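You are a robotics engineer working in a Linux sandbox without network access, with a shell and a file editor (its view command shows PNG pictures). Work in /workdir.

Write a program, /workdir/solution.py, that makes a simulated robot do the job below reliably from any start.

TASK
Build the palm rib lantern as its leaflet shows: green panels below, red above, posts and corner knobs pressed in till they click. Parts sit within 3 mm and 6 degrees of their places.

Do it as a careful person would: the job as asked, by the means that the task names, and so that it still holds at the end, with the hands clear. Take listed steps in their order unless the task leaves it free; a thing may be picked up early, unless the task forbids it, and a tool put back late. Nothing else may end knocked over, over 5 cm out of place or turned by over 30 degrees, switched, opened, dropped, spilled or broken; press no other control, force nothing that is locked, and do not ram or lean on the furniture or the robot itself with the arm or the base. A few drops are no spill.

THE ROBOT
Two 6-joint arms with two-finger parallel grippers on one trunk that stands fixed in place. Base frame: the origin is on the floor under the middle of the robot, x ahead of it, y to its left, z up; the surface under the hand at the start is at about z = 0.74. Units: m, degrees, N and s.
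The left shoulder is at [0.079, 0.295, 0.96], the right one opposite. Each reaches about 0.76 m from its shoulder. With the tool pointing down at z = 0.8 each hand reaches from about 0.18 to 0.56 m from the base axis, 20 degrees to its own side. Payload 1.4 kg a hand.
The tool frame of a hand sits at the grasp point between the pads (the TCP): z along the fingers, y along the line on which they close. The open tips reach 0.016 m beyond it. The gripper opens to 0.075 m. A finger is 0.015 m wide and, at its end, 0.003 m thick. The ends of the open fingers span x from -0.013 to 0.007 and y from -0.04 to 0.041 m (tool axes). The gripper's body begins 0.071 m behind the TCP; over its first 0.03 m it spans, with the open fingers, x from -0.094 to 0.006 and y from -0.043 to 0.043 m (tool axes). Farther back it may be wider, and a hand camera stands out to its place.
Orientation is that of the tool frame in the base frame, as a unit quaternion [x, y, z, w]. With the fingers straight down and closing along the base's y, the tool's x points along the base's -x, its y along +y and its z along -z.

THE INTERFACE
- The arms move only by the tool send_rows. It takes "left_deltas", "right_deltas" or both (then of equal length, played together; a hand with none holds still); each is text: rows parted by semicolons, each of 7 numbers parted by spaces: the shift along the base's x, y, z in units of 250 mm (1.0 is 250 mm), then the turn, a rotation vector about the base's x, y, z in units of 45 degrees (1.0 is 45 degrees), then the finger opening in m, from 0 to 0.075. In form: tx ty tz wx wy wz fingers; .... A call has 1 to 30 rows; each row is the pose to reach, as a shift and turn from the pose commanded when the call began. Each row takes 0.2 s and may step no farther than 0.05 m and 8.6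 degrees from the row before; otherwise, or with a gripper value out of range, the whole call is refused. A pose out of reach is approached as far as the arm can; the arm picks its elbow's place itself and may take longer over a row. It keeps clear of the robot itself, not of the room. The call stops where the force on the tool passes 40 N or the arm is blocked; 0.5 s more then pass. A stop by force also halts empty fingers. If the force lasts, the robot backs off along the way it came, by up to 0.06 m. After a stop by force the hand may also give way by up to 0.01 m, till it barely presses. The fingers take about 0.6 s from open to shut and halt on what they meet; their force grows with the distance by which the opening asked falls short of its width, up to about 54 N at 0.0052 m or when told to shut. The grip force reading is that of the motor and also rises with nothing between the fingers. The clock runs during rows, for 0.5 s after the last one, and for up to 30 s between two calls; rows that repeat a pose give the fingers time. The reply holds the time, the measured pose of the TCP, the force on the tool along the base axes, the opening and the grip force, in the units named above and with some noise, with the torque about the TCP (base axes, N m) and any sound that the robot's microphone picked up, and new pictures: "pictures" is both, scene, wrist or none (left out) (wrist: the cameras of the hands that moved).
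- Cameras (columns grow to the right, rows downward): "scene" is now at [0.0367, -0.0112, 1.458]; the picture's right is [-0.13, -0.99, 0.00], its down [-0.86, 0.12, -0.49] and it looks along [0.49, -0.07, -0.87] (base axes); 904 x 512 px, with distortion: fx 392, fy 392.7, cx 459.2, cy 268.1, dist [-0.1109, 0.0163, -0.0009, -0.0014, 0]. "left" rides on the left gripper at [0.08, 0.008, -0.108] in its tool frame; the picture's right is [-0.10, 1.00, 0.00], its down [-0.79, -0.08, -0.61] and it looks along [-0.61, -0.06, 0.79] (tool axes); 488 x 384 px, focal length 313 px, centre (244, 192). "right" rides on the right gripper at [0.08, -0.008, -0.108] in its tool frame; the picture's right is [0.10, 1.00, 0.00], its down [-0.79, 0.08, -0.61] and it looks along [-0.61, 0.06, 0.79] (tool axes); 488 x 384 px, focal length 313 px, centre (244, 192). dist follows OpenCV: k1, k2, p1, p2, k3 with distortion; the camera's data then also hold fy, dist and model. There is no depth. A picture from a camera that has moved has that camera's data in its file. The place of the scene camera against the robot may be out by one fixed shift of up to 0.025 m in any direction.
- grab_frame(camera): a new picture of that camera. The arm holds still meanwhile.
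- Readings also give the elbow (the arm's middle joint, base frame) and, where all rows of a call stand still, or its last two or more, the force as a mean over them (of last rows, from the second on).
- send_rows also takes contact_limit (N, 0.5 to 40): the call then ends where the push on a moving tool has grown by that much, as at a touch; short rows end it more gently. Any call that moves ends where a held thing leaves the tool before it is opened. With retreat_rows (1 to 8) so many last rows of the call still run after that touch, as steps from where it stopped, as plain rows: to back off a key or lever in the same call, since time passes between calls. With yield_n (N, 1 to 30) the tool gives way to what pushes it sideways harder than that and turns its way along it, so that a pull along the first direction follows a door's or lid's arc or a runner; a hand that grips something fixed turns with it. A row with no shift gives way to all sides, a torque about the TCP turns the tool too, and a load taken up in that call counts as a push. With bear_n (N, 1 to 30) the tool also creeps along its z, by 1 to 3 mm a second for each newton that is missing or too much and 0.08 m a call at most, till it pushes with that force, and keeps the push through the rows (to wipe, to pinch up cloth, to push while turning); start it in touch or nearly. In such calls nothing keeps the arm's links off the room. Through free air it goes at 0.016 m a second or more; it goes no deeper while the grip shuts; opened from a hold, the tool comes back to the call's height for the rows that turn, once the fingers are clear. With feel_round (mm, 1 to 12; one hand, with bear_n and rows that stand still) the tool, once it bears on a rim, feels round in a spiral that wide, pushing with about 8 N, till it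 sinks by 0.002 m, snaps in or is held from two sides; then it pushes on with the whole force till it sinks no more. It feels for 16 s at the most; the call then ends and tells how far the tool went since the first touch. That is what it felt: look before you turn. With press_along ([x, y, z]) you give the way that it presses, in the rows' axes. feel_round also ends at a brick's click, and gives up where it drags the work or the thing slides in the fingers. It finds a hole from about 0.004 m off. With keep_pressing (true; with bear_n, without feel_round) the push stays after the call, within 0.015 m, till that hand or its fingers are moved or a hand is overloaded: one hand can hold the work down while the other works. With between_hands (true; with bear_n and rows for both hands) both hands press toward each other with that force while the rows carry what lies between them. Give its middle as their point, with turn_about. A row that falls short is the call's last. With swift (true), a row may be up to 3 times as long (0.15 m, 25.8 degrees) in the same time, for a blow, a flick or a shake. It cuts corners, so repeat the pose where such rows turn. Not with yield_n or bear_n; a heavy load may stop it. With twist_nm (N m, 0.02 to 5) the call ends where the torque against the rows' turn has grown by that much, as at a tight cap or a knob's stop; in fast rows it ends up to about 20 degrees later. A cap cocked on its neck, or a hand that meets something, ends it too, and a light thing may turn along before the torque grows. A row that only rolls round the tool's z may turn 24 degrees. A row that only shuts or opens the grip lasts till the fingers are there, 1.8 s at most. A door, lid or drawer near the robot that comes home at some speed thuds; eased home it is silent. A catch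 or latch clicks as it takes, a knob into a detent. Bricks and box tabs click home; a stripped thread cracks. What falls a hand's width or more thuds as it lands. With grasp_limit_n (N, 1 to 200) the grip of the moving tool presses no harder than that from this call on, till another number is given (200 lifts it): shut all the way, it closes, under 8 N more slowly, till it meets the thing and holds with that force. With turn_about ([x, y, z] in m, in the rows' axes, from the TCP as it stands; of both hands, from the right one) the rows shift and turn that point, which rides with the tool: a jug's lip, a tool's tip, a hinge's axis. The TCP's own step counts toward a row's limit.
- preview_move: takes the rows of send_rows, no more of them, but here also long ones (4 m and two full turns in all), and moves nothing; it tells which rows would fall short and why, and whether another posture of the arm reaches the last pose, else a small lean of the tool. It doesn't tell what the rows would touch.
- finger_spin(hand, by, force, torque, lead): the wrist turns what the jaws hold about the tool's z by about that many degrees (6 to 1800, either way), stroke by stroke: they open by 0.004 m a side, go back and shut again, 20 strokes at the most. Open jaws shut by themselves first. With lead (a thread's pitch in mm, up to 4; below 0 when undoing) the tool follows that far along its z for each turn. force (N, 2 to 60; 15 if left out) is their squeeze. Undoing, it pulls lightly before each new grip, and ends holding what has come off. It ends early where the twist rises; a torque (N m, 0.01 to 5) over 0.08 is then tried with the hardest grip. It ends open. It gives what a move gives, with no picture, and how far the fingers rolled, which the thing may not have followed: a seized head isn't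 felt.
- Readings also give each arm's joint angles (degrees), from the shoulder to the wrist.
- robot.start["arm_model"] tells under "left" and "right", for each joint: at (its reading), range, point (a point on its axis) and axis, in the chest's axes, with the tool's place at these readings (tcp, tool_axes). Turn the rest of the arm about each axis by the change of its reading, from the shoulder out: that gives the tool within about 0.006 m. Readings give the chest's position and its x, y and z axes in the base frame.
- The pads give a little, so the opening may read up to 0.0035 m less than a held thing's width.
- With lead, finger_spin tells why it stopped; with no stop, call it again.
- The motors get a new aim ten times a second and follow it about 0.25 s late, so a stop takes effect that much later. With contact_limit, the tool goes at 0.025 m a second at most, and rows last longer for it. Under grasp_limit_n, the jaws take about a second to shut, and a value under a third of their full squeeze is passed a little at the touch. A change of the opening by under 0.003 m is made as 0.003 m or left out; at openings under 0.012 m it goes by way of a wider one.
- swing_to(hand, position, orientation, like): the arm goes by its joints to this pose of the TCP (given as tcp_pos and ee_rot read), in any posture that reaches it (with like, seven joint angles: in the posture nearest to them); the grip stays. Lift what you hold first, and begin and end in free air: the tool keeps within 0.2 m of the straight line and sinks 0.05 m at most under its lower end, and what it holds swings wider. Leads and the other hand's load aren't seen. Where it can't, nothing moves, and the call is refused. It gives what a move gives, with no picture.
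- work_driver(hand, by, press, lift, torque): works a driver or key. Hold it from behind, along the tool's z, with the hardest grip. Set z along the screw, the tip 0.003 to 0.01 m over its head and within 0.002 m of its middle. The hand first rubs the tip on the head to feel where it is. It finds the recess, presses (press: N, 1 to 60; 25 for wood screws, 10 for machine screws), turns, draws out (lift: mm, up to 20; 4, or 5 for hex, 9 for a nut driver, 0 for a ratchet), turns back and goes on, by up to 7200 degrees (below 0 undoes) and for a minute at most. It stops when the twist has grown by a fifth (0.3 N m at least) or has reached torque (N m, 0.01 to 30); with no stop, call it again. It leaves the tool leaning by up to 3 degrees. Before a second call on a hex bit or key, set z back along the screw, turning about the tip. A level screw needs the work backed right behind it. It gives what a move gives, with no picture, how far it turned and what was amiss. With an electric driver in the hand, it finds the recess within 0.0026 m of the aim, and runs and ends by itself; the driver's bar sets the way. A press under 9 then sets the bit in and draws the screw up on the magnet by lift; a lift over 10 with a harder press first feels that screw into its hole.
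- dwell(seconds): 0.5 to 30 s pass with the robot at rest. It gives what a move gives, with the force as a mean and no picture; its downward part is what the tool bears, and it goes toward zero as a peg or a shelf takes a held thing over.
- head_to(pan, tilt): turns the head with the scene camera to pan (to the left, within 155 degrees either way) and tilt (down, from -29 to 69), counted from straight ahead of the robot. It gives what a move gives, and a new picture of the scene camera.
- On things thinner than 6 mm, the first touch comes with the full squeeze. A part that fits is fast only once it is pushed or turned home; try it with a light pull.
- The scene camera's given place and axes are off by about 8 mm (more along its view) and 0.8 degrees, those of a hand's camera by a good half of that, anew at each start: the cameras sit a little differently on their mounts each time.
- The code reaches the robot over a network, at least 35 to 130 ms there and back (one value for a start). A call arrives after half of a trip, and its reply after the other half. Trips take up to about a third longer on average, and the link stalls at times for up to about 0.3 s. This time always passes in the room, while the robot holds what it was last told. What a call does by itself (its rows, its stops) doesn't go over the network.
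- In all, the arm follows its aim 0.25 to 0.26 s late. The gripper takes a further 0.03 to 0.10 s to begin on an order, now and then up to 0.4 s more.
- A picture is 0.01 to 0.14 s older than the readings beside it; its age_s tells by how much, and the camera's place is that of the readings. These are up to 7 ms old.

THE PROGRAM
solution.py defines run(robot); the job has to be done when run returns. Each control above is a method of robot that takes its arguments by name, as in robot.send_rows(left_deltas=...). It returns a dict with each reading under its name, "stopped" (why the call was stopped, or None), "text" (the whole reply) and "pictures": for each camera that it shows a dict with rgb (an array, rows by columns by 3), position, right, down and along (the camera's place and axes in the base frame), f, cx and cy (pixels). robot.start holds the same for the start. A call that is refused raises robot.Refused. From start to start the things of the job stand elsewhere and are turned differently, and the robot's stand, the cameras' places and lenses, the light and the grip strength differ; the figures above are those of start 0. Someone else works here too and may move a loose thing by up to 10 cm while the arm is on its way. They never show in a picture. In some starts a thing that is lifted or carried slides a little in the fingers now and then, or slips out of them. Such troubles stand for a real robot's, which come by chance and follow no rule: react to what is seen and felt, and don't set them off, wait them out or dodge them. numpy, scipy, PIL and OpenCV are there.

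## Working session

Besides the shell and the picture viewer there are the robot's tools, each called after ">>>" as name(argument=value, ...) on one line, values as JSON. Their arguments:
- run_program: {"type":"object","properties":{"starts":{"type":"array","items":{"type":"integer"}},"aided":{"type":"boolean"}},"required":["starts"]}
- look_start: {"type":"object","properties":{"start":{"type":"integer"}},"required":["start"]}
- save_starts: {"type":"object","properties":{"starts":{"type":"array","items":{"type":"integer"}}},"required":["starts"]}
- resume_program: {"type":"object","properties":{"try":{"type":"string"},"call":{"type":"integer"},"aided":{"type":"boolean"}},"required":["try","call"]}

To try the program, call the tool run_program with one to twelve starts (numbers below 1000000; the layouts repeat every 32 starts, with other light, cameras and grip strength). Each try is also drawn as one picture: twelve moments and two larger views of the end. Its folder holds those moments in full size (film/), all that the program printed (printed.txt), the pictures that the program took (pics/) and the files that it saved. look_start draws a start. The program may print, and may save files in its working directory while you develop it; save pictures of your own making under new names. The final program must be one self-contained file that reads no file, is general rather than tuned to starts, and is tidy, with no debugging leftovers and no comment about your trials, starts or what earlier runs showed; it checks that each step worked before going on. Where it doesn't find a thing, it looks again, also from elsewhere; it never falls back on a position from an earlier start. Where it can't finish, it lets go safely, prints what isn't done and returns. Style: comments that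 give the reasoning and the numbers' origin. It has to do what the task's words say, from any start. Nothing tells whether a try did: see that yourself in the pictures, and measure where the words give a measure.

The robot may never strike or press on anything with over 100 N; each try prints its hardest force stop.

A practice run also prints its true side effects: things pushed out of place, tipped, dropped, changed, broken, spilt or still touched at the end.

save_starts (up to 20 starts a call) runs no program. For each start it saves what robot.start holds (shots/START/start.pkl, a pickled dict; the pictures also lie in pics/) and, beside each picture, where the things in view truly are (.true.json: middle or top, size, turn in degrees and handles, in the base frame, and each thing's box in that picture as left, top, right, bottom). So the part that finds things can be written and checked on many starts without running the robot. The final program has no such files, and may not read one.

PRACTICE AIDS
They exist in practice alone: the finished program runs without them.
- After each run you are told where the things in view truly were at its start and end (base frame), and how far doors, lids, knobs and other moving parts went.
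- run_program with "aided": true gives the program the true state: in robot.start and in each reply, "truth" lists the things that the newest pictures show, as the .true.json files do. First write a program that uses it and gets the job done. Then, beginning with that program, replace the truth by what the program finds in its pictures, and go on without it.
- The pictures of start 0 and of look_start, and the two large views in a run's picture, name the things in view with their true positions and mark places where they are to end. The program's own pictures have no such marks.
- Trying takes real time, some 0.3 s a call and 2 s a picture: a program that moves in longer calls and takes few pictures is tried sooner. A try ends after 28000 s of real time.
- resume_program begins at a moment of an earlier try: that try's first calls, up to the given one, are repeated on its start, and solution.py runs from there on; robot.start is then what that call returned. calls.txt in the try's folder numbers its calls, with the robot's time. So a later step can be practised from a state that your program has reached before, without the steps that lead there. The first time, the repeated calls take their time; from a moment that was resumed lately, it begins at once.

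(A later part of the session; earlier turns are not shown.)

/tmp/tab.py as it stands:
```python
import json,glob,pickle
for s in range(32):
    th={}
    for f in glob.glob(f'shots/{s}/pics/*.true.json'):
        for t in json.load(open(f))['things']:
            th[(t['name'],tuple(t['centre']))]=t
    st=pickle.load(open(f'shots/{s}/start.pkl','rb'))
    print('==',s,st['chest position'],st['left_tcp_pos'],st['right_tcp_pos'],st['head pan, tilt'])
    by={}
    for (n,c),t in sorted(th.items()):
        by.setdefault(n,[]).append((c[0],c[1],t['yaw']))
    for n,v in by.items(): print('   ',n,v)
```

>>> run_program(starts=[0], aided=true)

```text
start 0: the program ran to its end; ended at 40 s after 23 calls; force stops 0; side effects: none; picture: runs/004_start0/film.png
truly, at the start (base frame, m): lantern base middle [0.534, 0.07, 0.752], turned 92.0 degrees; candle cup middle [0.294, 0.237, 0.751], turned 137.0 degrees; battery candle middle [0.288, 0.161, 0.771], turned -117.0 degrees; green woven panel middle [0.385, 0.419, 0.776], turned -90.0 degrees; green woven panel middle [0.435, 0.291, 0.776], turned -90.0 degrees; green woven panel middle [0.535, 0.419, 0.776], turned -90.0 degrees; green woven panel middle [0.485, 0.291, 0.776], turned -90.0 degrees; red woven panel middle [0.435, 0.419, 0.776], turned -90.0 degrees; red woven panel middle [0.385, 0.291, 0.776], turned -90.0 degrees; red woven panel middle [0.485, 0.419, 0.776], turned -90.0 degrees; red woven panel middle [0.535, 0.291, 0.776], turned -90.0 degrees; top frame middle [0.416, -0.385, 0.745], turned -151.0 degrees; lantern roof middle [0.38, -0.051, 0.765], turned -97.0 degrees; grooved post middle [0.55, -0.085, 0.829], turned -90.0 degrees; corner knob middle [0.324, -0.148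, 0.752], turned -127.0 degrees; grooved post middle [0.55, -0.135, 0.829], turned -90.0 degrees
truly, at the end (base frame, m): lantern base middle [0.534, 0.07, 0.752], turned 92.0 degrees; candle cup middle [0.294, 0.237, 0.751], turned 137.0 degrees; battery candle middle [0.288, 0.161, 0.771], turned -117.0 degrees; green woven panel middle [0.385, 0.419, 0.776], turned -90.0 degrees; green woven panel middle [0.435, 0.291, 0.776], turned -90.0 degrees; green woven panel middle [0.535, 0.419, 0.776], turned -90.0 degrees; green woven panel middle [0.483, 0.292, 0.776], turned -90.0 degrees; red woven panel middle [0.433, 0.419, 0.776], turned -90.0 degrees; red woven panel middle [0.384, 0.288, 0.776], turned -90.0 degrees; red woven panel middle [0.485, 0.419, 0.776], turned -90.0 degrees; red woven panel middle [0.535, 0.291, 0.776], turned -90.0 degrees; top frame middle [0.416, -0.385, 0.745], turned -151.0 degrees; lantern roof middle [0.38, -0.051, 0.765], turned -97.0 degrees; grooved post middle [0.55, -0.085, 0.829], turned -90.0 degrees; corner knob middle [0.324, -0.148, 0.752], turned -127.0 degrees; grooved post middle [0.55, -0.135, 0.829], turned -90.0 degrees
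10.58] F [6.2, -0.9, 1.4] open 0.0749 0.1 J [-7.8, 8.8, 0.0, 145.5, -12.4, 85.0, -18.1] None
 left t 28.8 cmd [0.31 0.2  0.84] err mm [ 74.3  74.5 -21.3] rot err [  8.23 -27.11  -8.23] F [6.1, 9.9, 9.2] open 0.0742 0.0 J [10.0, 10.8, 0.0, 134.9, 7.8, 100.6, -0.9] None
 left t 31.0 cmd [0.25 0.45 1.  ] err mm [-15.5  51.9 -55.2] rot err [  0.92  -7.93 -11.95] F [-1.6, -3.4, -1.8] open 0.0749 0.0 J [-44.8, -0.9, 0.0, 112.6, 62.6, 84.4, -56.6] None
 right t 33.0 cmd [ 0.5  -0.11  1.05] err mm [-177.8 -191.5  -16.5] rot err [  0.35  -1.16 -26.6 ] F [-1.5, 0.0, -1.7] open 0.0749 0.0 J [-4.1, 6.7, 0.0, 85.1, 87.1, 89.9, 22.5] None
 right t 34.8 cmd [ 0.57 -0.11  0.95] err mm [-180.7 -189.9  -12.9] rot err [  0.23  -0.35 -26.6 ] F [-2.2, -0.6, -0.7] open 0.0749 0.1 J [-3.1, 21.5, 0.0, 88.7, 69.4, 89.9, 23.5] None
 right t 36.6 cmd [ 0.47 -0.11  0.92] err mm [-179.7 -192.2  -13. ] rot err [ 13.15  -0.13 -23.16] F [2.3, 0.6, 0.3] open 0.0749 0.1 J [-6.7, -26.9, 0.0, 144.6, 32.4, 86.8, 20.8] None
 right t 38.4 cmd [ 0.39 -0.05  0.83] err mm [-175.9 -194.4  -14.4] rot err [  0.23  -1.16 -26.93] F [-1.2, -1.2, 1.8] open 0.0749 0.1 J [10.6, -3.8, 0.0, 148.9, 33.8, 90.3, 37.5] None
 right t 39.4 cmd [ 0.33  -0.148  0.79 ] err mm [-133.1 -119.5   14. ] rot err [ -0.23  -0.46 -26.82] F [2.3, 1.8, -1.5] open 0.0749 0.1 J [4.4, -5.0, 0.0, 153.8, 30.9, 90.3, 31.2] None
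 right t 40.2 cmd [ 0.43  -0.385  0.85 ] err mm [-221.6   89.8  -39.3] rot err [  0.    -0.69 -26.6 ] F [-3.4, 0.7, 0.3] open 0.0749 0.1 J [-4.4, -4.1, 0.0, 150.8, 32.6, 90.2, 22.2] None
t: 40.2
left_tcp_pos: [0.2347, 0.5021, 0.9451]
left_ee_rot: [0.104, 0.992, 0.008, 0.07]
left_wrist_force: [-0.1, -1.1, -0.6]
left_torque: [0.01, 0.0, -0.02]
left_opening: 0.0749
left_finger_force: 0.0
left_joint angles: [-44.9, -0.9, 0.0, 112.5, 62.6, 84.4, -56.6]
left_elbow: [0.0709, 0.311, 1.2241]
right_tcp_pos: [0.2084, -0.2952, 0.8107]
right_ee_rot: [0.23, 0.973, 0.0, 0.006]
right_wrist_force: [-3.4, 0.7, 0.3]
right_torque: [-0.07, -0.04, -0.06]
right_opening: 0.0749
right_finger_force: 0.1
right_joint angles: [-4.4, -4.1, 0.0, 150.8, 32.6, 90.2, 22.2]
right_elbow: [0.0609, -0.2999, 1.2231]
right hand out of reach, approached as far as the arm can: row 1 (row 1: the arm would meet the robot's body; short by 0.004 m and 0.0 degrees)
right joints allow a turn about the tool's z of: [10.0, 0.0]
chest position: [0.0001, 0.0001, 0.9601]
chest axes: [[1.0, 0.0, 0.0], [0.0, 1.0, 0.0], [0.0, 0.0, 1.0]]
head pan, tilt: [7.9, 39.9]
```

```bash
cd /workdir/runs/004_start0; ls . pics film; cat printed.txt | cut -c1-600; cat calls.txt | cut -c1-300
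```

```text
.:
calls.txt
film
film.png
pics
printed.txt
solution.py

film:
00_0s.png
01_5s.png
02_7s.png
03_7s.png
04_8s.png
05_13s.png
06_19s.png
07_26s.png
08_31s.png
09_31s.png
10_37s.png
11_40s.png

pics:
000_left.json
000_left.png
000_right.json
000_right.png
000_scene.json
000_scene.png
004_scene.json
004_scene.png
005_scene.json
005_scene.png
006_left.json
006_left.png
007_left.json
007_left.png
009_left.json
009_left.png
010_left.json
010_left.png
011_left.json
011_left.png
012_left.json
012_left.png
013_left.json
013_left.png
016_left.json
016_left.png
017_left.json
017_left.png
019_left.json
019_left.png
020_left.json
020_left.png
024_right.json
024_right.png
025_right.json
025_right.png
027_right.json
027_right.png
028_right.json
028_right.png
029_right.json
029_right.png
[{'name': 'lantern base', 'centre': [0.534, 0.07, 0.752], 'size': [0.15, 0.15, 0.024], 'yaw': 92.0, 'tilt': 0, 'foot_top_z': [0.74, 0.764]}, {'name': 'candle cup', 'centre': [0.294, 0.237, 0.751], 'size': [0.045, 0.045, 0.022], 'yaw': 137.0, 'tilt': 0, 'foot_top_z': [0.74, 0.762]}, {'name': 'battery candle', 'centre': [0.288, 0.161, 0.771], 'size': [0.036, 0.036, 0.062], 'yaw': -117.0, 'tilt': 0, 'foot_top_z': [0.74, 0.802]}, {'name': 'green woven panel', 'centre': [0.385, 0.419, 0.776], 'size': [0.106, 0.006, 0.06], 'yaw': -90.0, 'tilt': 0, 'foot_top_z': [0.746, 0.806]}, {'name': 'green woven
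 left t 2.4 cmd [0.15 0.55 1.05] err mm [ 37.2 -67.6 -17. ] rot err [  0.26   0.02 -11.84] F [-1.1, -1.1, -1.8] open 0.0749 0.0 J [-53.8, -0.5, 0.0, 92.9, 87.3, 90.2, -5.8] None
t: 2.4
left_tcp_pos: [0.1872, 0.4824, 1.033]
left_ee_rot: [-0.408, 0.913, 0.002, 0.001]
left_wrist_force: [-1.1, -1.1, -1.8]
left_torque: [0.1, -0.02, 0.01]
left_opening: 0.0749
left_finger_force: 0.0
left_joint angles: [-53.8, -0.5, 0.0, 92.9, 87.3, 90.2, -5.8]
left_elbow: [0.071, 0.3141, 1.224]
left hand out of reach, approached as far as the arm can: row 9 (row 9: joint 4 at its end (1 is at the shoulder); short by 0.041 m and 6.0 degrees)
right_tcp_pos: [0.3199, -0.0943, 0.9626]
right_ee_rot: [-0.002, 1.0, 0.002, 0.001]
right_wrist_force: [0.1, 0.2, 0.4]
right_torque: [0.02, 0.02, 0.03]
right_opening: 0.0749
right_finger_force: 0.0
right_joint angles: [34.0, 20.8, 0.0, 83.8, 75.1, 89.8, 33.9]
right_elbow: [0.1541, -0.236, 1.2069]
left joints allow a turn about the tool's z of: [70.0, -80.0]
chest position: [0.0001, 0.0001, 0.9601]
chest axes: [[1.0, 0.0, 0.0], [0.0, 1.0, 0.0], [0.0, 0.0, 1.0]]
head pan, tilt: [-7.7, 60.6]
dict_keys(['stopped', 'text', 't', 'left_tcp_pos', 'left_ee_rot', 'left_wrist_force', 'left_torque', 'left_opening', 'left_finger_force', 'left_joint angles', 'left_elbow', 'left hand out of reach, approached as far as the arm can', 'right_tcp_pos', 'right_ee_rot', 'right_wrist_force', 'right_torque', 'right_opening', 'right_finger_force', 'right_joint angles', 'right_elbow', "left joints allow a turn about the tool's z of", 'chest position', 'chest axes', 'head pan, tilt', 'truth', 'pictures'])
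 right t 5.4 cmd [ 0.15 -0.55  1.05] err mm [ 25.6  61.8 -15.9] rot err [-0.73 -0.11  8.05] F [-2.4, 2.7, -2.7] open 0.0749 0.1 J [-57.3, -1.1, 0.0, 93.2, 87.3, 90.2, -5.4] None
t: 6.5
left_tcp_pos: [0.1877, 0.4831, 1.034]
left_ee_rot: [-0.408, 0.913, 0.002, 0.001]
left_wrist_force: [-0.9, -1.2, -1.2]
left_torque: [0.09, 0.04, 0.03]
left_opening: 0.0749
left_finger_force: 0.0
left_joint angles: [-53.9, -0.3, 0.0, 92.6, 87.5, 90.2, -5.8]
left_elbow: [0.0711, 0.3148, 1.2241]
right_tcp_pos: [0.1753, -0.4882, 1.0345]
right_ee_rot: [0.438, 0.899, -0.005, 0.004]
right_wrist_force: [-0.7, 1.0, -0.7]
right_torque: [-0.04, 0.0, -0.02]
right_opening: 0.0749
right_finger_force: 0.1
right_joint angles: [-57.3, -1.1, 0.0, 93.1, 87.4, 90.2, -5.4]
right_elbow: [0.0681, -0.3129, 1.224]
chest position: [0.0001, 0.0001, 0.9601]
chest axes: [[1.0, 0.0, 0.0], [0.0, 1.0, 0.0], [0.0, 0.0, 1.0]]
head pan, tilt: [-0.1, 55.1]
 left t 11.8 cmd [0.55 0.15 1.02] err mm [ 34.2 -69.1 -12.2] rot err [ 8.35 -0.04 -8.47] F [-5.3, 3.1, -1.9] open 0.0749 0.1 J [27.5, 42.4, 0.0, 48.5, 47.5, 109.1, 8.4] None
 left t 12.8 cmd [0.66 0.26 1.06] err mm [ -34.2 -138.8  -34.6] rot err [ 8.57 -0.55 -8.38] F [-4.3, 1.5, -0.3] open 0.0749 0.1 J [21.5, 56.4, 0.0, 18.9, 61.1, 105.2, 3.5] None
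 left t 13.6 cmd [0.66 0.16 1.06] err mm [-32.6 -42.9 -37.2] rot err [ 8.5  -0.8  -8.53] F [-0.9, 1.1, -0.6] open 0.0749 0.1 J [21.9, 58.3, 0.0, 15.8, 62.1, 105.4, 3.6] None
 left t 14.4 cmd [0.66 0.06 1.06] err mm [-34.3  53.1 -38.6] rot err [ 8.29 -0.65 -8.62] F [0.0, 0.4, 0.5] open 0.0749 0.1 J [22.3, 58.5, 0.0, 15.6, 62.4, 105.4, 3.9] None
 left t 16.0 cmd [0.64 0.06 0.98] err mm [-37.3  54.1 -43.2] rot err [ 8.44  0.18 -8.68] F [1.9, 0.4, 1.0] open 0.0749 0.1 J [23.1, 41.2, 0.0, 66.8, 29.4, 105.9, 4.6] None
 left t 17.6 cmd [0.64 0.16 0.98] err mm [-36.9  50.1 -43.8] rot err [ 8.52  0.07 -8.28] F [2.9, -1.3, 0.7] open 0.0749 0.0 J [12.3, 33.7, 0.0, 79.7, 22.4, 98.8, -3.1] None
 left t 19.2 cmd [0.64 0.26 0.98] err mm [-37.4  50.6 -43.6] rot err [ 8.37  0.07 -8.21] F [1.4, -0.1, -0.4] open 0.0749 0.1 J [-0.2, 31.0, 0.0, 84.0, 20.1, 90.0, -11.9] None
 left t 21.0 cmd [0.5  0.25 1.05] err mm [-14.8  52.5 -52.1] rot err [  0.69  -8.27 -12.06] F [-4.2, 0.6, -2.3] open 0.0749 0.1 J [0.8, 41.9, 0.0, 42.1, 87.8, 90.0, -11.2] None
 left t 23.4 cmd [0.534 0.07  0.86 ] err mm [-16.7  53.7 -51.3] rot err [  0.69  -7.7  -12.18] F [-2.5, 1.3, -0.3] open 0.0749 0.1 J [21.2, 61.8, 0.0, 49.2, 61.7, 92.6, 8.8] None
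 left t 25.6 cmd [0.45 0.29 0.88] err mm [-12.6  51.9 -56.6] rot err [  0.69  -8.39 -11.72] F [4.9, 0.2, -1.0] open 0.0749 0.1 J [-4.9, 32.6, 0.0, 98.4, 40.7, 89.0, -16.6] None
 left t 27.1 cmd [0.36 0.29 0.84] err mm [ 33.3  54.9 -29.3] rot err [  5.73 -18.33 -10.58] F [6.2, -0.9, 1.4] open 0.0749 0.1 J [-7.8, 8.8, 0.0, 145.5, -12.4, 85.0, -18.1] None
 left t 28.8 cmd [0.31 0.2  0.84] err mm [ 74.3  74.5 -21.3] rot err [  8.23 -27.11  -8.23] F [6.1, 9.9, 9.2] open 0.0742 0.0 J [10.0, 10.8, 0.0, 134.9, 7.8, 100.6, -0.9] None
 left t 31.0 cmd [0.25 0.45 1.  ] err mm [-15.5  51.9 -55.2] rot err [  0.92  -7.93 -11.95] F [-1.6, -3.4, -1.8] open 0.0749 0.0 J [-44.8, -0.9, 0.0, 112.6, 62.6, 84.4, -56.6] None
 right t 33.0 cmd [ 0.5  -0.11  1.05] err mm [-177.8 -191.5  -16.5] rot err [  0.35  -1.16 -26.6 ] F [-1.5, 0.0, -1.7] open 0.0749 0.0 J [-4.1, 6.7, 0.0, 85.1, 87.1, 89.9, 22.5] None
 right t 34.8 cmd [ 0.57 -0.11  0.95] err mm [-180.7 -189.9  -12.9] rot err [  0.23  -0.35 -26.6 ] F [-2.2, -0.6, -0.7] open 0.0749 0.1 J [-3.1, 21.5, 0.0, 88.7, 69.4, 89.9, 23.5] None
 right t 36.6 cmd [ 0.47 -0.11  0.92] err mm [-179.7 -192.2  -13. ] rot err [ 13.15  -0.13 -23.16] F [2.3, 0.6, 0.3] open 0.0749 0.1 J [-6.7, -26.9, 0.0, 144.6, 32.4, 86.8, 20.8] None
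 right t 38.4 cmd [ 0.39 -0.05  0.83] err mm [-175.9 -194.4  -14.4] rot err [  0.23  -1.16 -26.93] F [-1.2, -1.2, 1.8] open 0.0749 0.1 J [10.6, -3.8, 0.0, 148.9, 33.8, 90.3, 37.5] None
 right t 39.4 cmd [ 0.33  -0.148  0.79 ] err mm [-133.1 -119.5   14. ] rot err [ -0.23  -0.46 -26.82] F [2.3, 1.8, -1.5] open 0.0749 0.1 J [4.4, -5.0, 0.0, 153.8, 30.9, 90.3, 31.2] None
 right t 40.2 cmd [ 0.43  -0.385  0.85 ] err mm [-221.6   89.8  -39.3] rot err [  0.    -0.69 -26.6 ] F [-3.4, 0.7, 0.3] open 0.0749 0.1 J [-4.4, -4.1, 0.0, 150.8, 32.6, 90.2, 22.2] None
t: 40.2
left_tcp_pos: [0.2347, 0.5021, 0.9451]
left_ee_rot: [0.104, 0.992, 0.008, 0.07]
left_wrist_force: [-0.1, -1.1, -0.6]
left_torque: [0.01, 0.0, -0.02]
left_opening: 0.0749
left_finger_force: 0.0
left_joint angles: [-44.9, -0.9, 0.0, 112.5, 62.6, 84.4, -56.6]
left_elbow: [0.0709, 0.311, 1.2241]
right_tcp_pos: [0.2084, -0.2952, 0.8107]
right_ee_rot: [0.23, 0.973, 0.0, 0.006]
right_wrist_force: [-3.4, 0.7, 0.3]
right_torque: [-0.07, -0.04, -0.06]
right_opening: 0.0749
right_finger_force: 0.1
right_joint angles: [-4.4, -4.1, 0.0, 150.8, 32.6, 90.2, 22.2]
right_elbow: [0.0609, -0.2999, 1.2231]
right hand out of reach, approached as far as the arm can: row 1 (row 1: the arm would meet the robot's body; short by 0.004 m and 0.0 degrees)
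right joints allow a turn about the tool's z of: [10.0, 0.0]
chest position: [0.0001, 0.0001, 0.9601]
chest axes: [[1.0, 0.0, 0.0], [0.0, 1.0, 0.0], [0.0, 0.0, 1.0]]
head pan, tilt: [7.9, 39.9]
1 2.4 s send_rows
2 5.4 s send_rows
3 6.5 s head_to
4 7.8 s head_to
5 11.8 s send_rows
6 12.8 s send_rows
7 13.6 s send_rows
8 14.4 s send_rows
9 16.0 s send_rows
10 17.6 s send_rows
11 19.2 s send_rows
12 21.0 s send_rows
13 23.4 s send_rows
14 25.6 s send_rows
15 27.1 s send_rows
16 28.8 s send_rows
17 31.0 s send_rows
18 33.0 s send_rows
19 34.8 s send_rows
20 36.6 s send_rows
21 38.4 s send_rows
22 39.4 s send_rows
23 40.2 s send_rows
```

View /workdir/runs/004_start0/film.png

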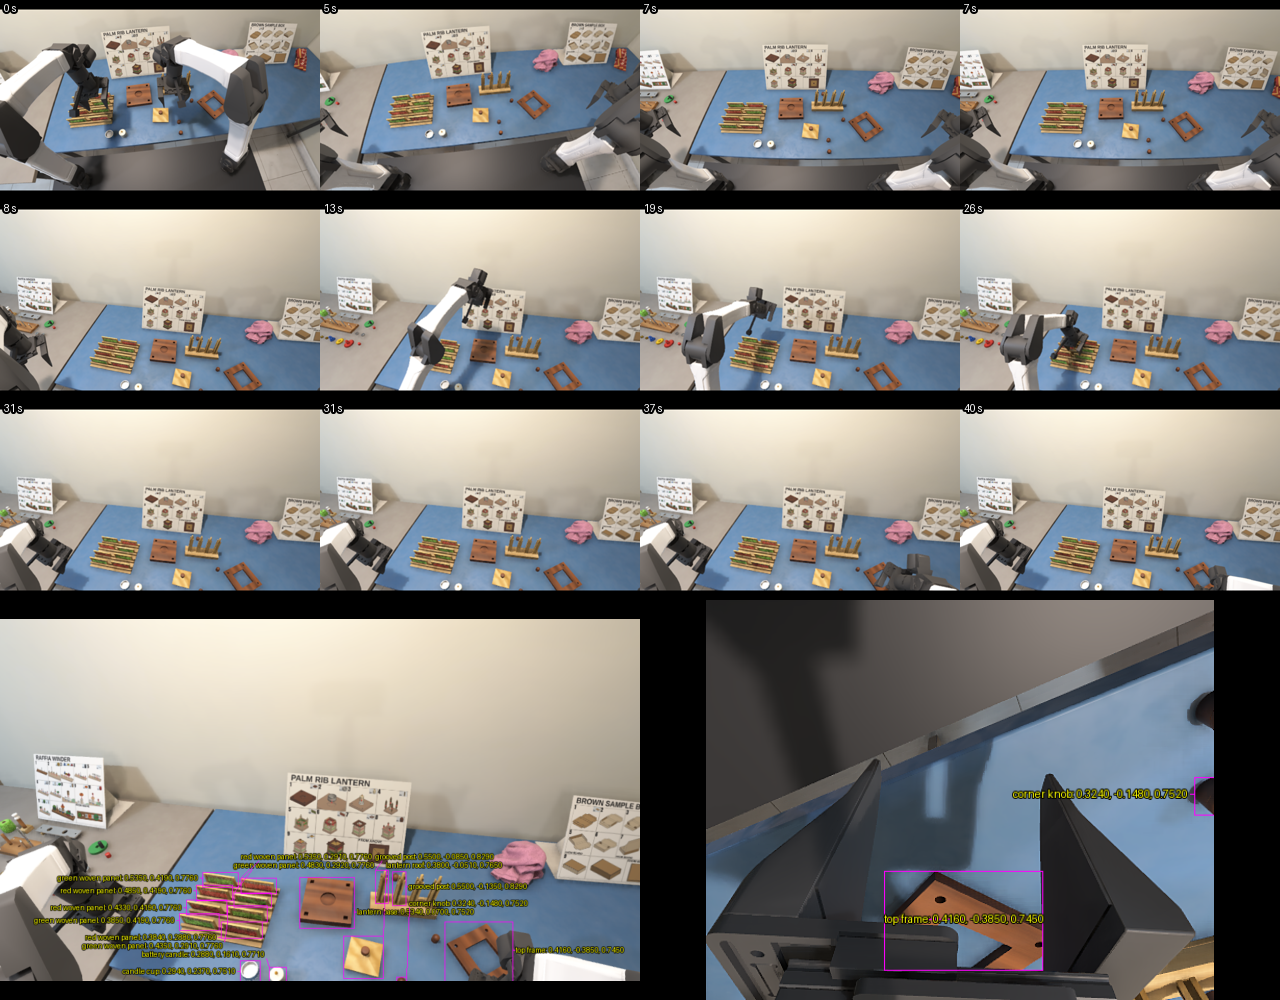

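```bash
cd /workdir/runs/004_start0/pics; python3 -c "
import cv2,numpy as np
ims=[cv2.imread(f'{n:03d}_left.png')[::-1,::-1] for n in (6,7,9,10,11,12)]
m=np.vstack([np.hstack(ims[:3]),np.hstack(ims[3:])]); cv2.imwrite('/tmp/a.png',m)
a=cv2.imread('004_scene.png'); cv2.imwrite('/tmp/b.png',cv2.resize(a[110:470,150:750],None,fx=2.5,fy=2.5,interpolation=cv2.INTER_CUBIC))
"
```

```text
(no output)
```

View /tmp/a.png

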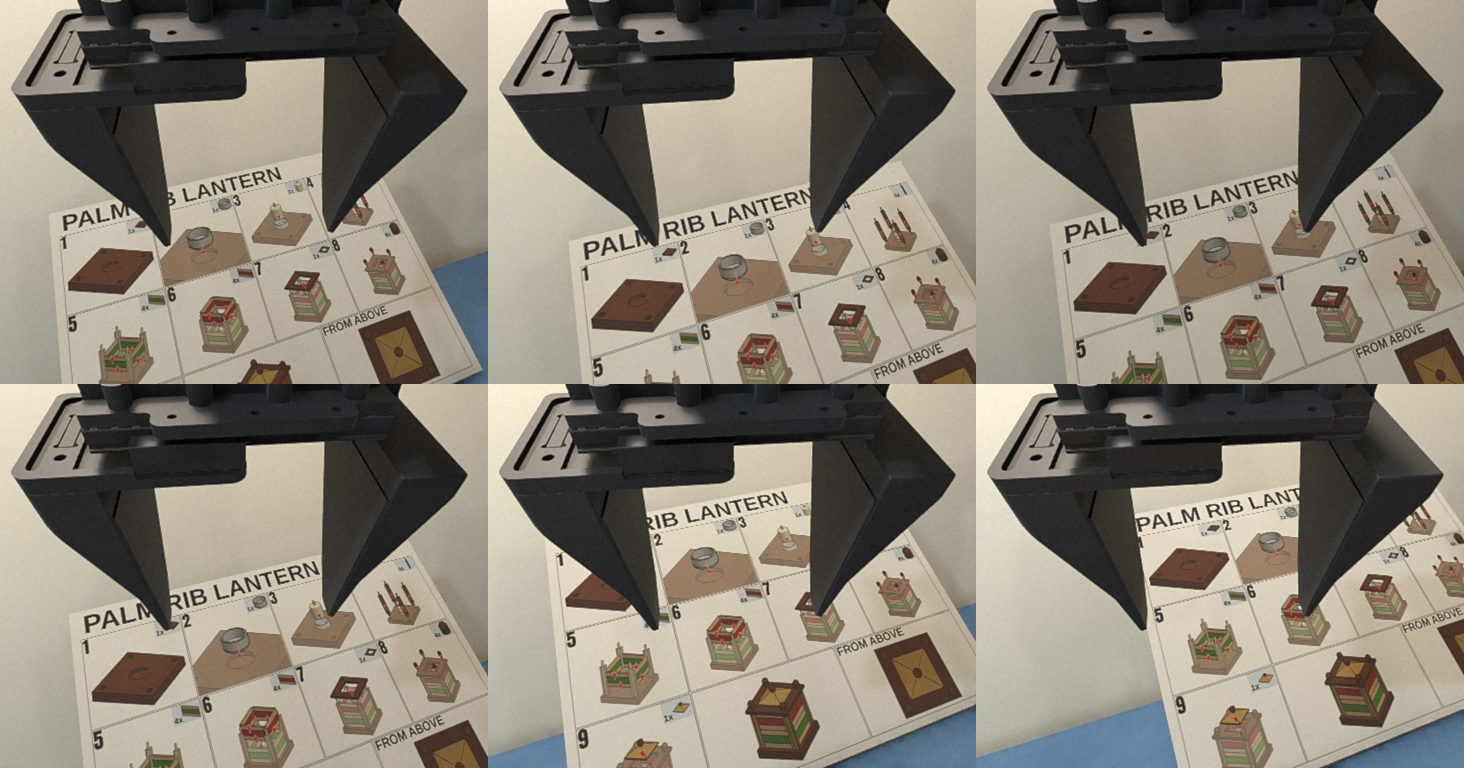

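View /tmp/b.png

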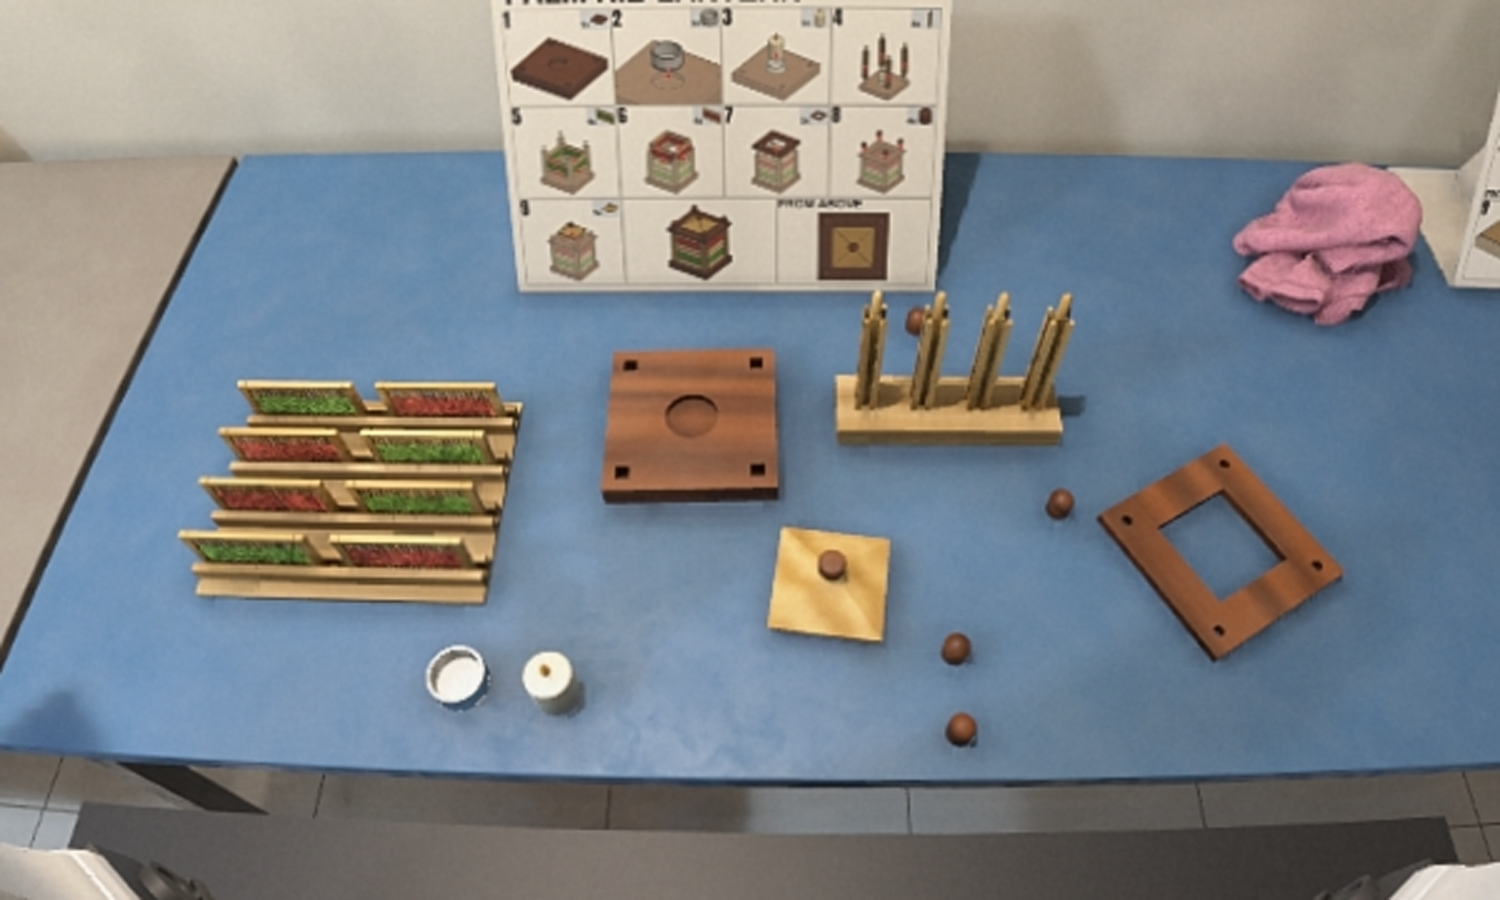

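```bash
cd /workdir; cat > dev/kin.py <<'E'
import numpy as np
from scipy.spatial.transform import Rotation as Rot
def rot(axis, deg):
    a=np.asarray(axis,float); return Rot.from_rotvec(a/np.linalg.norm(a)*np.radians(deg)).as_matrix()
X,Y,Z=np.eye(3)
DOWN=np.diag([-1.,1,-1])
SG={'left':1,'right':-1}
L1,L2,A2,L3,L4,OFF=0.264,0.25224,13.76,0.074,0.1662,0.044
LIM=np.array([[-148,173],[-88,118],[2,175],[-88,88],[2,178],[-118,118]],float)
def fk(side,q):
    s=SG[side]; q=list(q)
    if len(q)==7: q.pop(2)
    R=rot(Z,-s*q[0]); p=np.array([0.06,0.3*s,0.96])+R@[0.02,0,0]
    R=R@rot(Y,q[1]); p=p+R@[0,0,L1]
    R=R@rot(Y,q[2]); p=p+R@[-0.06,0,0.245]
    R=R@rot(Y,q[3]); p=p+R@[0,0,L3]
    R=R@rot(X,-s*(q[4]-90))@rot(Z,-s*q[5])
    return p+R@[OFF,0,L4],R
def ik(side,p,R):
    s=SG[side]
    w=np.asarray(p)-R@[OFF,0,L4]-[0.06,0.3*s,0.96]
    psi=np.arctan2(w[1],w[0]); A=rot(Z,np.degrees(psi)).T@R; d=A[:,2]
    phi=np.arctan2(d[0],d[2])%(2*np.pi)
    q5=90+s*np.degrees(np.arcsin(np.clip(d[1],-1,1)))
    B=(rot(Y,np.degrees(phi))@rot(X,-s*(q5-90))).T@A
    q6=-s*np.degrees(np.arctan2(B[1,0],B[0,0]))
    r=np.hypot(w[0],w[1])-0.02-L3*np.sin(phi); h=w[2]-L3*np.cos(phi)
    D=np.hypot(r,h); c=(D*D-L1*L1-L2*L2)/(2*L1*L2)
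    if abs(c)>1: return None
    e=np.arccos(c); q2=np.degrees(np.arctan2(r,h)-np.arctan2(L2*np.sin(e),L1+L2*np.cos(e)))
    q3=np.degrees(e)+A2
    return np.array([-s*np.degrees(psi),q2,q3,np.degrees(phi)-q2-q3,q5,q6])
def margin(side,p,R):
    q=ik(side,p,R)
    if q is None: return -99
    return min((q-LIM[:,0]).min(),(LIM[:,1]-q).min(),(q[2]-A2-15))
if __name__=='__main__':
    import pickle
    np.set_printoptions(precision=3,suppress=True)
    for n in range(8):
        st=pickle.load(open(f'/workdir/shots/{n}/start.pkl','rb'))
        for side in SG:
            m=st['arm_model'][side]; p,R=fk(side,m['at'])
            print(side,(p-st[side+'_tcp_pos'])*1e3,(Rot.from_matrix(R)*Rot.from_quat(st[side+'_ee_rot']).inv()).as_rotvec(degrees=True), ik(side,p,R)-np.delete(m['at'],2), end=' ')
            c=st['pictures'][side]; Rc=np.array([c['right'],c['down'],c['along']]).T; Rt=Rot.from_quat(st[side+'_ee_rot']).as_matrix()
            print(Rt.T@(c['position']-st[side+'_tcp_pos'])*1e3, Rot.from_matrix(Rt.T@Rc).as_rotvec(degrees=True),c['f'],c['cx'],c['cy'],c.get('dist'))
E
python3 dev/kin.py
```

```text
left [ 0.094 -0.028  0.338] [ 0.038  0.02  -0.04 ] [ 0.    -0.    -0.001  0.001  0.    -0.   ] [  79.4      7.447 -108.847] [-28.389 -31.361  91.844] 313.2 244.0 192.0 None
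right [ 0.109  0.088 -0.013] [ 0.076  0.019 -0.069] [ 0.    -0.    -0.001  0.001  0.     0.   ] [  80.311   -6.446 -108.288] [-30.548 -27.713  81.232] 313.2 244.0 192.0 None
left [ 0.062 -0.006  0.299] [0.003 0.021 0.05 ] [ 0.    -0.    -0.001  0.001  0.    -0.   ] [  80.381    7.977 -108.784] [-28.404 -31.249  91.731] 313.2 244.0 192.0 None
right [-0.13  -0.065 -0.11 ] [-0.005 -0.016 -0.084] [ 0.    -0.    -0.001  0.001  0.     0.   ] [  79.823   -8.851 -107.785] [-30.539 -27.682  81.185] 313.2 244.0 192.0 None
left [-0.119  0.025  0.028] [-0.035  0.025 -0.01 ] [-0.    -0.    -0.001  0.001  0.    -0.   ] [  79.983    7.533 -108.431] [-28.351 -31.447  91.769] 313.2 244.0 192.0 None
right [ 0.042 -0.019  0.121] [ 0.001 -0.052  0.078] [ 0.    -0.    -0.001  0.001  0.     0.   ] [  78.974   -7.213 -108.023] [-30.569 -27.753  81.008] 313.2 244.0 192.0 None
left [ 0.012 -0.221  0.173] [ 0.076 -0.023 -0.015] [-0.    -0.    -0.001  0.001  0.    -0.   ] [  79.453    7.427 -108.249] [-28.51  -31.405  91.797] 313.2 244.0 192.0 None
right [-0.121 -0.095  0.113] [-0.009  0.021  0.029] [-0.    -0.    -0.001  0.001  0.     0.   ] [  80.409   -7.208 -108.514] [-30.542 -27.788  81.054] 313.2 244.0 192.0 None
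left [ 0.124 -0.026  0.03 ] [ 0.018 -0.029 -0.077] [-0.    -0.    -0.001  0.001  0.     0.   ] [  79.488    8.325 -108.851] [-28.425 -31.275  91.876] 313.2 244.0 192.0 None
right [-0.381 -0.179  0.106] [-0.047  0.081 -0.069] [-0.    -0.    -0.001  0.001  0.    -0.   ] [  81.353   -7.488 -108.544] [-30.432 -27.566  81.186] 313.2 244.0 192.0 None
left [-0.127 -0.142 -0.026] [-0.03   0.057 -0.025] [ 0.    -0.    -0.001  0.001  0.     0.   ] [  79.348    7.757 -108.723] [-28.382 -31.338  91.711] 313.2 244.0 192.0 None
right [ 0.057 -0.022  0.123] [ 0.052 -0.035  0.047] [ 0.    -0.    -0.001  0.001  0.    -0.   ] [  80.794   -6.86  -108.445] [-30.653 -27.716  80.998] 313.2 244.0 192.0 None
left [-0.157  0.011  0.188] [ 0.004  0.06  -0.036] [-0.    -0.    -0.001  0.001  0.     0.   ] [  79.436    7.945 -109.12 ] [-28.332 -31.276  91.78 ] 313.2 244.0 192.0 None
right [-0.125 -0.175  0.108] [-0.062  0.005 -0.022] [ 0.    -0.    -0.001  0.001  0.    -0.   ] [  81.3     -7.703 -108.515] [-30.435 -27.698  81.088] 313.2 244.0 192.0 None
left [ 0.032 -0.163  0.201] [ 0.044  0.019 -0.082] [-0.    -0.    -0.001  0.001  0.     0.   ] [  80.044    7.17  -108.896] [-28.46  -31.282  91.845] 313.2 244.0 192.0 None
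right [-0.029  0.017 -0.032] [ 0.101 -0.085 -0.028] [ 0.    -0.    -0.001  0.001  0.     0.   ] [  78.436   -7.452 -108.278] [-30.727 -27.692  81.128] 313.2 244.0 192.0 None
```

```bash
cd /workdir; python3 /tmp/tab.py | tail -n +231; cat > dev/lib1.py <<'E'
import cv2, time, pickle
np.set_printoptions(precision=4, suppress=True, linewidth=200)
def rv(R): return Rot.from_matrix(R).as_rotvec(degrees=True)
def tool(yaw=0,pitch=0,roll=0): return rot(Z,yaw)@rot(Y,-pitch)@DOWN@rot(Z,roll)
LOG=[]
class Arm:
    def __init__(s, robot, side):
        s.r=robot; s.side=side; s.last=robot.start
        s.p=s.pos(); s.R=s.rot(); s.g=0.075
        c=robot.start['pictures'].get(side)
        if c:
            s.cR=s.R.T@np.array([c['right'],c['down'],c['along']]).T; s.cp=s.R.T@(c['position']-s.p)
    def send(s,poses,g=None,hold=0,**kw):
        g=s.g if g is None else g
        poses=poses+[poses[-1]]*hold
        while poses:
            part,poses=poses[:30],poses[30:]
            txt='; '.join(' '.join('%.6f'%v for v in [*((p-s.p)/0.25),*(rv(R@s.R.T)/45),g]) for p,R in part)
            o=s.r.send_rows(**{s.side+'_deltas':txt},**({} if poses else kw))
            s.p,s.R=part[-1]; s.g=g; s.last=o
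            LOG.append((s.side,s.p,s.R,g,o))
            for k in o:
                if 'reach' in k: print('!!',k,o[k])
            if o['stopped']: print('!! stopped',o['stopped']); break
        return o
    def line(s,p=None,R=None,step=0.04,astep=8,**kw):
        p=s.p if p is None else np.array(p,float); R=s.R if R is None else R
        dr=rv(R@s.R.T); n=int(max(1,np.ceil(np.linalg.norm(p-s.p)/step),np.ceil(np.linalg.norm(dr)/astep)))
        poses=[(s.p+(p-s.p)*t,Rot.from_rotvec(dr*t,degrees=True).as_matrix()@s.R) for t in np.arange(1,n+1)/n]
        assert min(margin(s.side,*a) for a in poses)>0,('unreachable',p,ik(s.side,p,R))
        return s.send(poses,**kw)
    def joint(s,p,R,**kw):
        q0=ik(s.side,s.p,s.R); q1=ik(s.side,p,R)
        assert margin(s.side,p,R)>0,('unreachable',p,q1)
        n=1
        while True:
            poses=[fk(s.side,q0+(q1-q0)*t) for t in np.arange(n+1)/n]
            if all(np.linalg.norm(a[0]-b[0])<0.045 and np.linalg.norm(rv(a[1]@b[1].T))<8.2 for a,b in zip(poses,poses[1:])): break
            n+=1
        return s.send(poses[1:],**kw)
    def viewpose(s,target,dist,R,px=(244,120)):
        d=np.array([(px[0]-244)/313.2,(px[1]-192)/313.2,1]); d/=np.linalg.norm(d)
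        return np.array(target)-R@(s.cp+s.cR@d*dist)
    def pos(s): return np.array(s.last[s.side+'_tcp_pos'])
    def rot(s): return Rot.from_quat(s.last[s.side+'_ee_rot']).as_matrix()
    def show(s,tag=''):
        o=s.last
        print(tag,s.side,'t',o['t'],'cmd',s.p,'err',((s.pos()-s.p)*1000).round(1),'rerr',rv(s.rot()@s.R.T).round(2),'F',o[s.side+'_wrist_force'],'op',o[s.side+'_opening'],o[s.side+'_finger_force'],'J',o[s.side+'_joint angles'],o['stopped'])
def savelog():
    pickle.dump(LOG,open('log.pkl','wb'))
E
cat > dev/mk.sh <<'E'
#!/bin/bash
cd /workdir; (sed '/^if __name__/,$d' dev/kin.py; cat dev/lib1.py; cat "$@") > solution.py
E
chmod +x dev/mk.sh
cat > dev/e2.py <<'E'
def run(robot):
    L=Arm(robot,'left'); R=Arm(robot,'right')
    parkL=fk('left',[-60,-10,100,80,90,0]); parkR=fk('right',[-60,-10,100,80,90,0])
    L.joint(*parkL); L.show(); R.joint(*parkR); R.show()
    o=robot.head_to(pan=0,tilt=62); LOG.append(('head',0,0,0,o)); print(o['truth'])
    def view(A,t,d,Rm,zmin=0.80,**k):
        p=A.viewpose(t,d,Rm,**k)
        if margin(A.side,p,Rm)<1 or p[2]<zmin: print('skip',t,p,ik(A.side,p,Rm)); return
        up=np.array([0,0,0.0])
        A.joint(p,Rm,hold=2,pictures='wrist'); A.show('view')
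    B=[0.366,-0.033,0.764]
    R.joint([0.33,-0.15,0.99],tool(20,0))
    for y,pt,d in ((30,0,0.27),(30,-15,0.22),(0,-10,0.2),(60,-10,0.2),(30,20,0.22),(30,-25,0.17)):
        view(R,B,d,tool(y,pt),px=(244,150))
    R.joint([0.33,-0.2,1.0],tool(0,0))
    P=[0.45,-0.31,0.89]
    for y,pt,d,t in ((0,0,0.2,P),(0,-15,0.17,P),(30,0,0.18,P),(-30,0,0.18,P),(0,30,0.18,P)):
        view(R,t,d,tool(y,pt),zmin=0.935)
    R.joint([0.33,-0.3,1.0],tool(0,20))
    for y,pt,d,t in ((0,45,0.2,[0.45,-0.31,0.87]),(0,30,0.22,[0.45,-0.31,0.83]),(0,20,0.24,[0.45,-0.31,0.78])):
        view(R,t,d,tool(y,pt),zmin=0.82)
    R.joint([0.3,-0.4,0.98],tool(0,0))
    for y,pt,d in ((-30,0,0.25),(-30,-20,0.2),(-60,-10,0.2)):
        view(R,[0.286,-0.494,0.75],d,tool(y,pt),px=(244,150))
    for y,pt,d in ((10,0,0.2),(10,-10,0.17)):
        view(R,[0.283,-0.25,0.77],d,tool(y,pt),px=(244,150))
    R.joint([0.3,-0.4,0.98],tool(0,0))
    R.joint(*parkR)
    L.joint([0.33,0.2,0.98],tool(0,0))
    for y,pt,d,t in ((0,0,0.27,[0.36,0.2,0.78]),(0,0,0.18,[0.335,0.141,0.79]),(0,20,0.19,[0.285,0.141,0.78]),(-70,0,0.19,[0.335,0.2,0.79]),(-90,0,0.18,[0.385,0.269,0.79]),(-30,0,0.19,[0.491,0.067,0.75]),(-30,25,0.19,[0.491,0.067,0.75])):
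        view(L,t,d,tool(y,pt),zmin=0.80 if t[0]>0.45 else 0.835)
    savelog()
E
dev/mk.sh dev/e2.py
```

```text
== 23 [-0.0002, 0.0002, 0.96] [0.2644, 0.0664, 1.0076] [0.3508, -0.1805, 0.9621] [-1.5, 52.8]
    battery candle [(0.375, -0.183, -65.0)]
    candle cup [(0.274, 0.035, 33.0)]
    corner knob [(0.443, -0.123, -103.0)]
    green woven panel [(0.335, 0.319, -90.0), (0.385, 0.191, -90.0), (0.435, 0.191, -90.0), (0.485, 0.319, -90.0)]
    grooved post [(0.5, -0.235, -90.0), (0.5, -0.185, -90.0)]
    lantern base [(0.495, 0.017, -20.0)]
    lantern roof [(0.26, -0.184, -176.0)]
    red woven panel [(0.335, 0.191, -90.0), (0.385, 0.319, -90.0), (0.435, 0.319, -90.0), (0.485, 0.191, -90.0)]
    top frame [(0.3, -0.413, -170.0)]
== 24 [-0.0, -0.0001, 0.96] [0.3624, 0.2454, 0.9621] [0.276, -0.4398, 0.9596] [0.8, 59.8]
    battery candle [(0.511, -0.037, -89.0)]
    candle cup [(0.303, 0.318, 65.0)]
    corner knob [(0.31, -0.096, 173.0)]
    green woven panel [(0.385, 0.419, -90.0), (0.435, 0.291, -90.0), (0.485, 0.291, -90.0), (0.535, 0.419, -90.0)]
    grooved post [(0.55, -0.135, -90.0), (0.55, -0.085, -90.0)]
    lantern base [(0.535, 0.12, 14.0)]
    lantern roof [(0.336, 0.003, -60.0)]
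    red woven panel [(0.385, 0.291, -90.0), (0.435, 0.419, -90.0), (0.485, 0.419, -90.0), (0.535, 0.291, -90.0)]
    top frame [(0.353, -0.342, -109.0)]
== 25 [0.0001, -0.0, 0.9601] [0.3057, 0.1323, 0.9627] [0.3043, -0.1357, 0.9629] [-6.4, 63.0]
    battery candle [(0.229, 0.021, -131.0)]
    candle cup [(0.231, 0.165, -132.0)]
    corner knob [(0.524, 0.088, -87.0)]
    green woven panel [(0.335, 0.369, -90.0), (0.385, 0.241, -90.0), (0.435, 0.241, -90.0), (0.485, 0.369, -90.0)]
    grooved post [(0.5, -0.185, -90.0), (0.5, -0.135, -90.0)]
    lantern base [(0.41, 0.084, 82.0)]
    lantern roof [(0.372, -0.086, -86.0)]
    red woven panel [(0.335, 0.241, -90.0), (0.385, 0.369, -90.0), (0.435, 0.369, -90.0), (0.485, 0.241, -90.0)]
    top frame [(0.333, -0.335, -106.0)]
== 26 [-0.0, 0.0002, 0.9601] [0.3347, 0.208, 0.9628] [0.3214, -0.088, 0.9627] [-0.2, 64.2]
    battery candle [(0.214, 0.229, 124.0)]
    candle cup [(0.213, 0.38, 155.0)]
    corner knob [(0.534, 0.028, -103.0)]
    green woven panel [(0.285, 0.419, -90.0), (0.335, 0.291, -90.0), (0.385, 0.291, -90.0), (0.435, 0.419, -90.0)]
    grooved post [(0.45, -0.135, -90.0), (0.45, -0.085, -90.0)]
    lantern base [(0.404, 0.108, -170.0)]
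    lantern roof [(0.316, -0.127, 54.0)]
    red woven panel [(0.285, 0.291, -90.0), (0.335, 0.419, -90.0), (0.385, 0.419, -90.0), (0.435, 0.291, -90.0)]
    top frame [(0.292, -0.322, 162.0)]
== 27 [-0.0, 0.0001, 0.9599] [0.3489, 0.1837, 0.9626] [0.3204, -0.0924, 0.9624] [9.5, 57.0]
    battery candle [(0.31, 0.149, 23.0)]
    candle cup [(0.268, 0.247, -92.0)]
    corner knob [(0.252, 0.097, -18.0)]
    green woven panel [(0.335, 0.419, -90.0), (0.385, 0.291, -90.0), (0.435, 0.291, -90.0), (0.485, 0.419, -90.0)]
    grooved post [(0.5, -0.135, -90.0), (0.5, -0.085, -90.0)]
    lantern base [(0.464, 0.127, 81.0)]
    lantern roof [(0.296, -0.029, 67.0)]
    red woven panel [(0.335, 0.291, -90.0), (0.385, 0.419, -90.0), (0.435, 0.419, -90.0), (0.485, 0.291, -90.0)]
    top frame [(0.316, -0.279, -95.0)]
== 28 [-0.0001, 0.0001, 0.9601] [0.3546, 0.2718, 0.9617] [0.2687, -0.0496, 0.9616] [6.6, 56.9]
    battery candle [(0.372, 0.414, -118.0)]
    candle cup [(0.438, 0.2, -23.0)]
    corner knob [(0.524, -0.017, 0.0)]
    green woven panel [(0.435, 0.469, -90.0), (0.485, 0.341, -90.0), (0.535, 0.341, -90.0), (0.585, 0.469, -90.0)]
    grooved post [(0.6, -0.085, -90.0), (0.6, -0.035, -90.0)]
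    lantern base [(0.563, 0.157, -91.0)]
    lantern roof [(0.376, 0.049, 35.0)]
    red woven panel [(0.435, 0.341, -90.0), (0.485, 0.469, -90.0), (0.535, 0.469, -90.0), (0.585, 0.341, -90.0)]
    top frame [(0.472, -0.244, -109.0)]
== 29 [0.0001, 0.0, 0.9601] [0.3271, 0.2199, 0.9627] [0.298, -0.4013, 0.9582] [-1.1, 65.6]
    battery candle [(0.235, 0.262, -35.0)]
    candle cup [(0.501, 0.061, 45.0)]
    corner knob [(0.273, -0.176, -163.0)]
    green woven panel [(0.285, 0.419, -90.0), (0.335, 0.291, -90.0), (0.385, 0.291, -90.0), (0.435, 0.419, -90.0)]
    grooved post [(0.45, -0.135, -90.0), (0.45, -0.085, -90.0)]
    lantern base [(0.365, 0.039, 99.0)]
    lantern roof [(0.204, -0.089, 172.0)]
    red woven panel [(0.285, 0.291, -90.0), (0.335, 0.419, -90.0), (0.385, 0.419, -90.0), (0.435, 0.291, -90.0)]
    top frame [(0.303, -0.333, -115.0)]
== 30 [0.0, -0.0002, 0.96] [0.3499, 0.1853, 0.9625] [0.3221, -0.0874, 0.9624] [-2.3, 57.5]
    battery candle [(0.267, 0.219, 152.0)]
    candle cup [(0.319, 0.341, 100.0)]
    corner knob [(0.455, -0.083, 152.0)]
    green woven panel [(0.385, 0.369, -90.0), (0.435, 0.241, -90.0), (0.485, 0.241, -90.0), (0.535, 0.369, -90.0)]
    grooved post [(0.55, -0.185, -90.0), (0.55, -0.135, -90.0)]
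    lantern base [(0.523, 0.068, 78.0)]
    lantern roof [(0.329, -0.012, -121.0)]
    red woven panel [(0.385, 0.241, -90.0), (0.435, 0.369, -90.0), (0.485, 0.369, -90.0), (0.535, 0.241, -90.0)]
    top frame [(0.364, -0.33, -53.0)]
== 31 [0.0, -0.0, 0.96] [0.2916, 0.1661, 1.0098] [0.2747, -0.4482, 0.9619] [3.2, 61.7]
    battery candle [(0.266, -0.124, 95.0)]
    candle cup [(0.27, 0.084, -37.0)]
    corner knob [(0.47, -0.069, -113.0)]
    green woven panel [(0.335, 0.369, -90.0), (0.385, 0.241, -90.0), (0.435, 0.241, -90.0), (0.485, 0.369, -90.0)]
    grooved post [(0.5, -0.185, -90.0), (0.5, -0.135, -90.0)]
    lantern base [(0.415, 0.089, -85.0)]
    lantern roof [(0.366, -0.094, 178.0)]
    red woven panel [(0.335, 0.241, -90.0), (0.385, 0.369, -90.0), (0.435, 0.369, -90.0), (0.485, 0.241, -90.0)]
    top frame [(0.358, -0.303, 85.0)]
```

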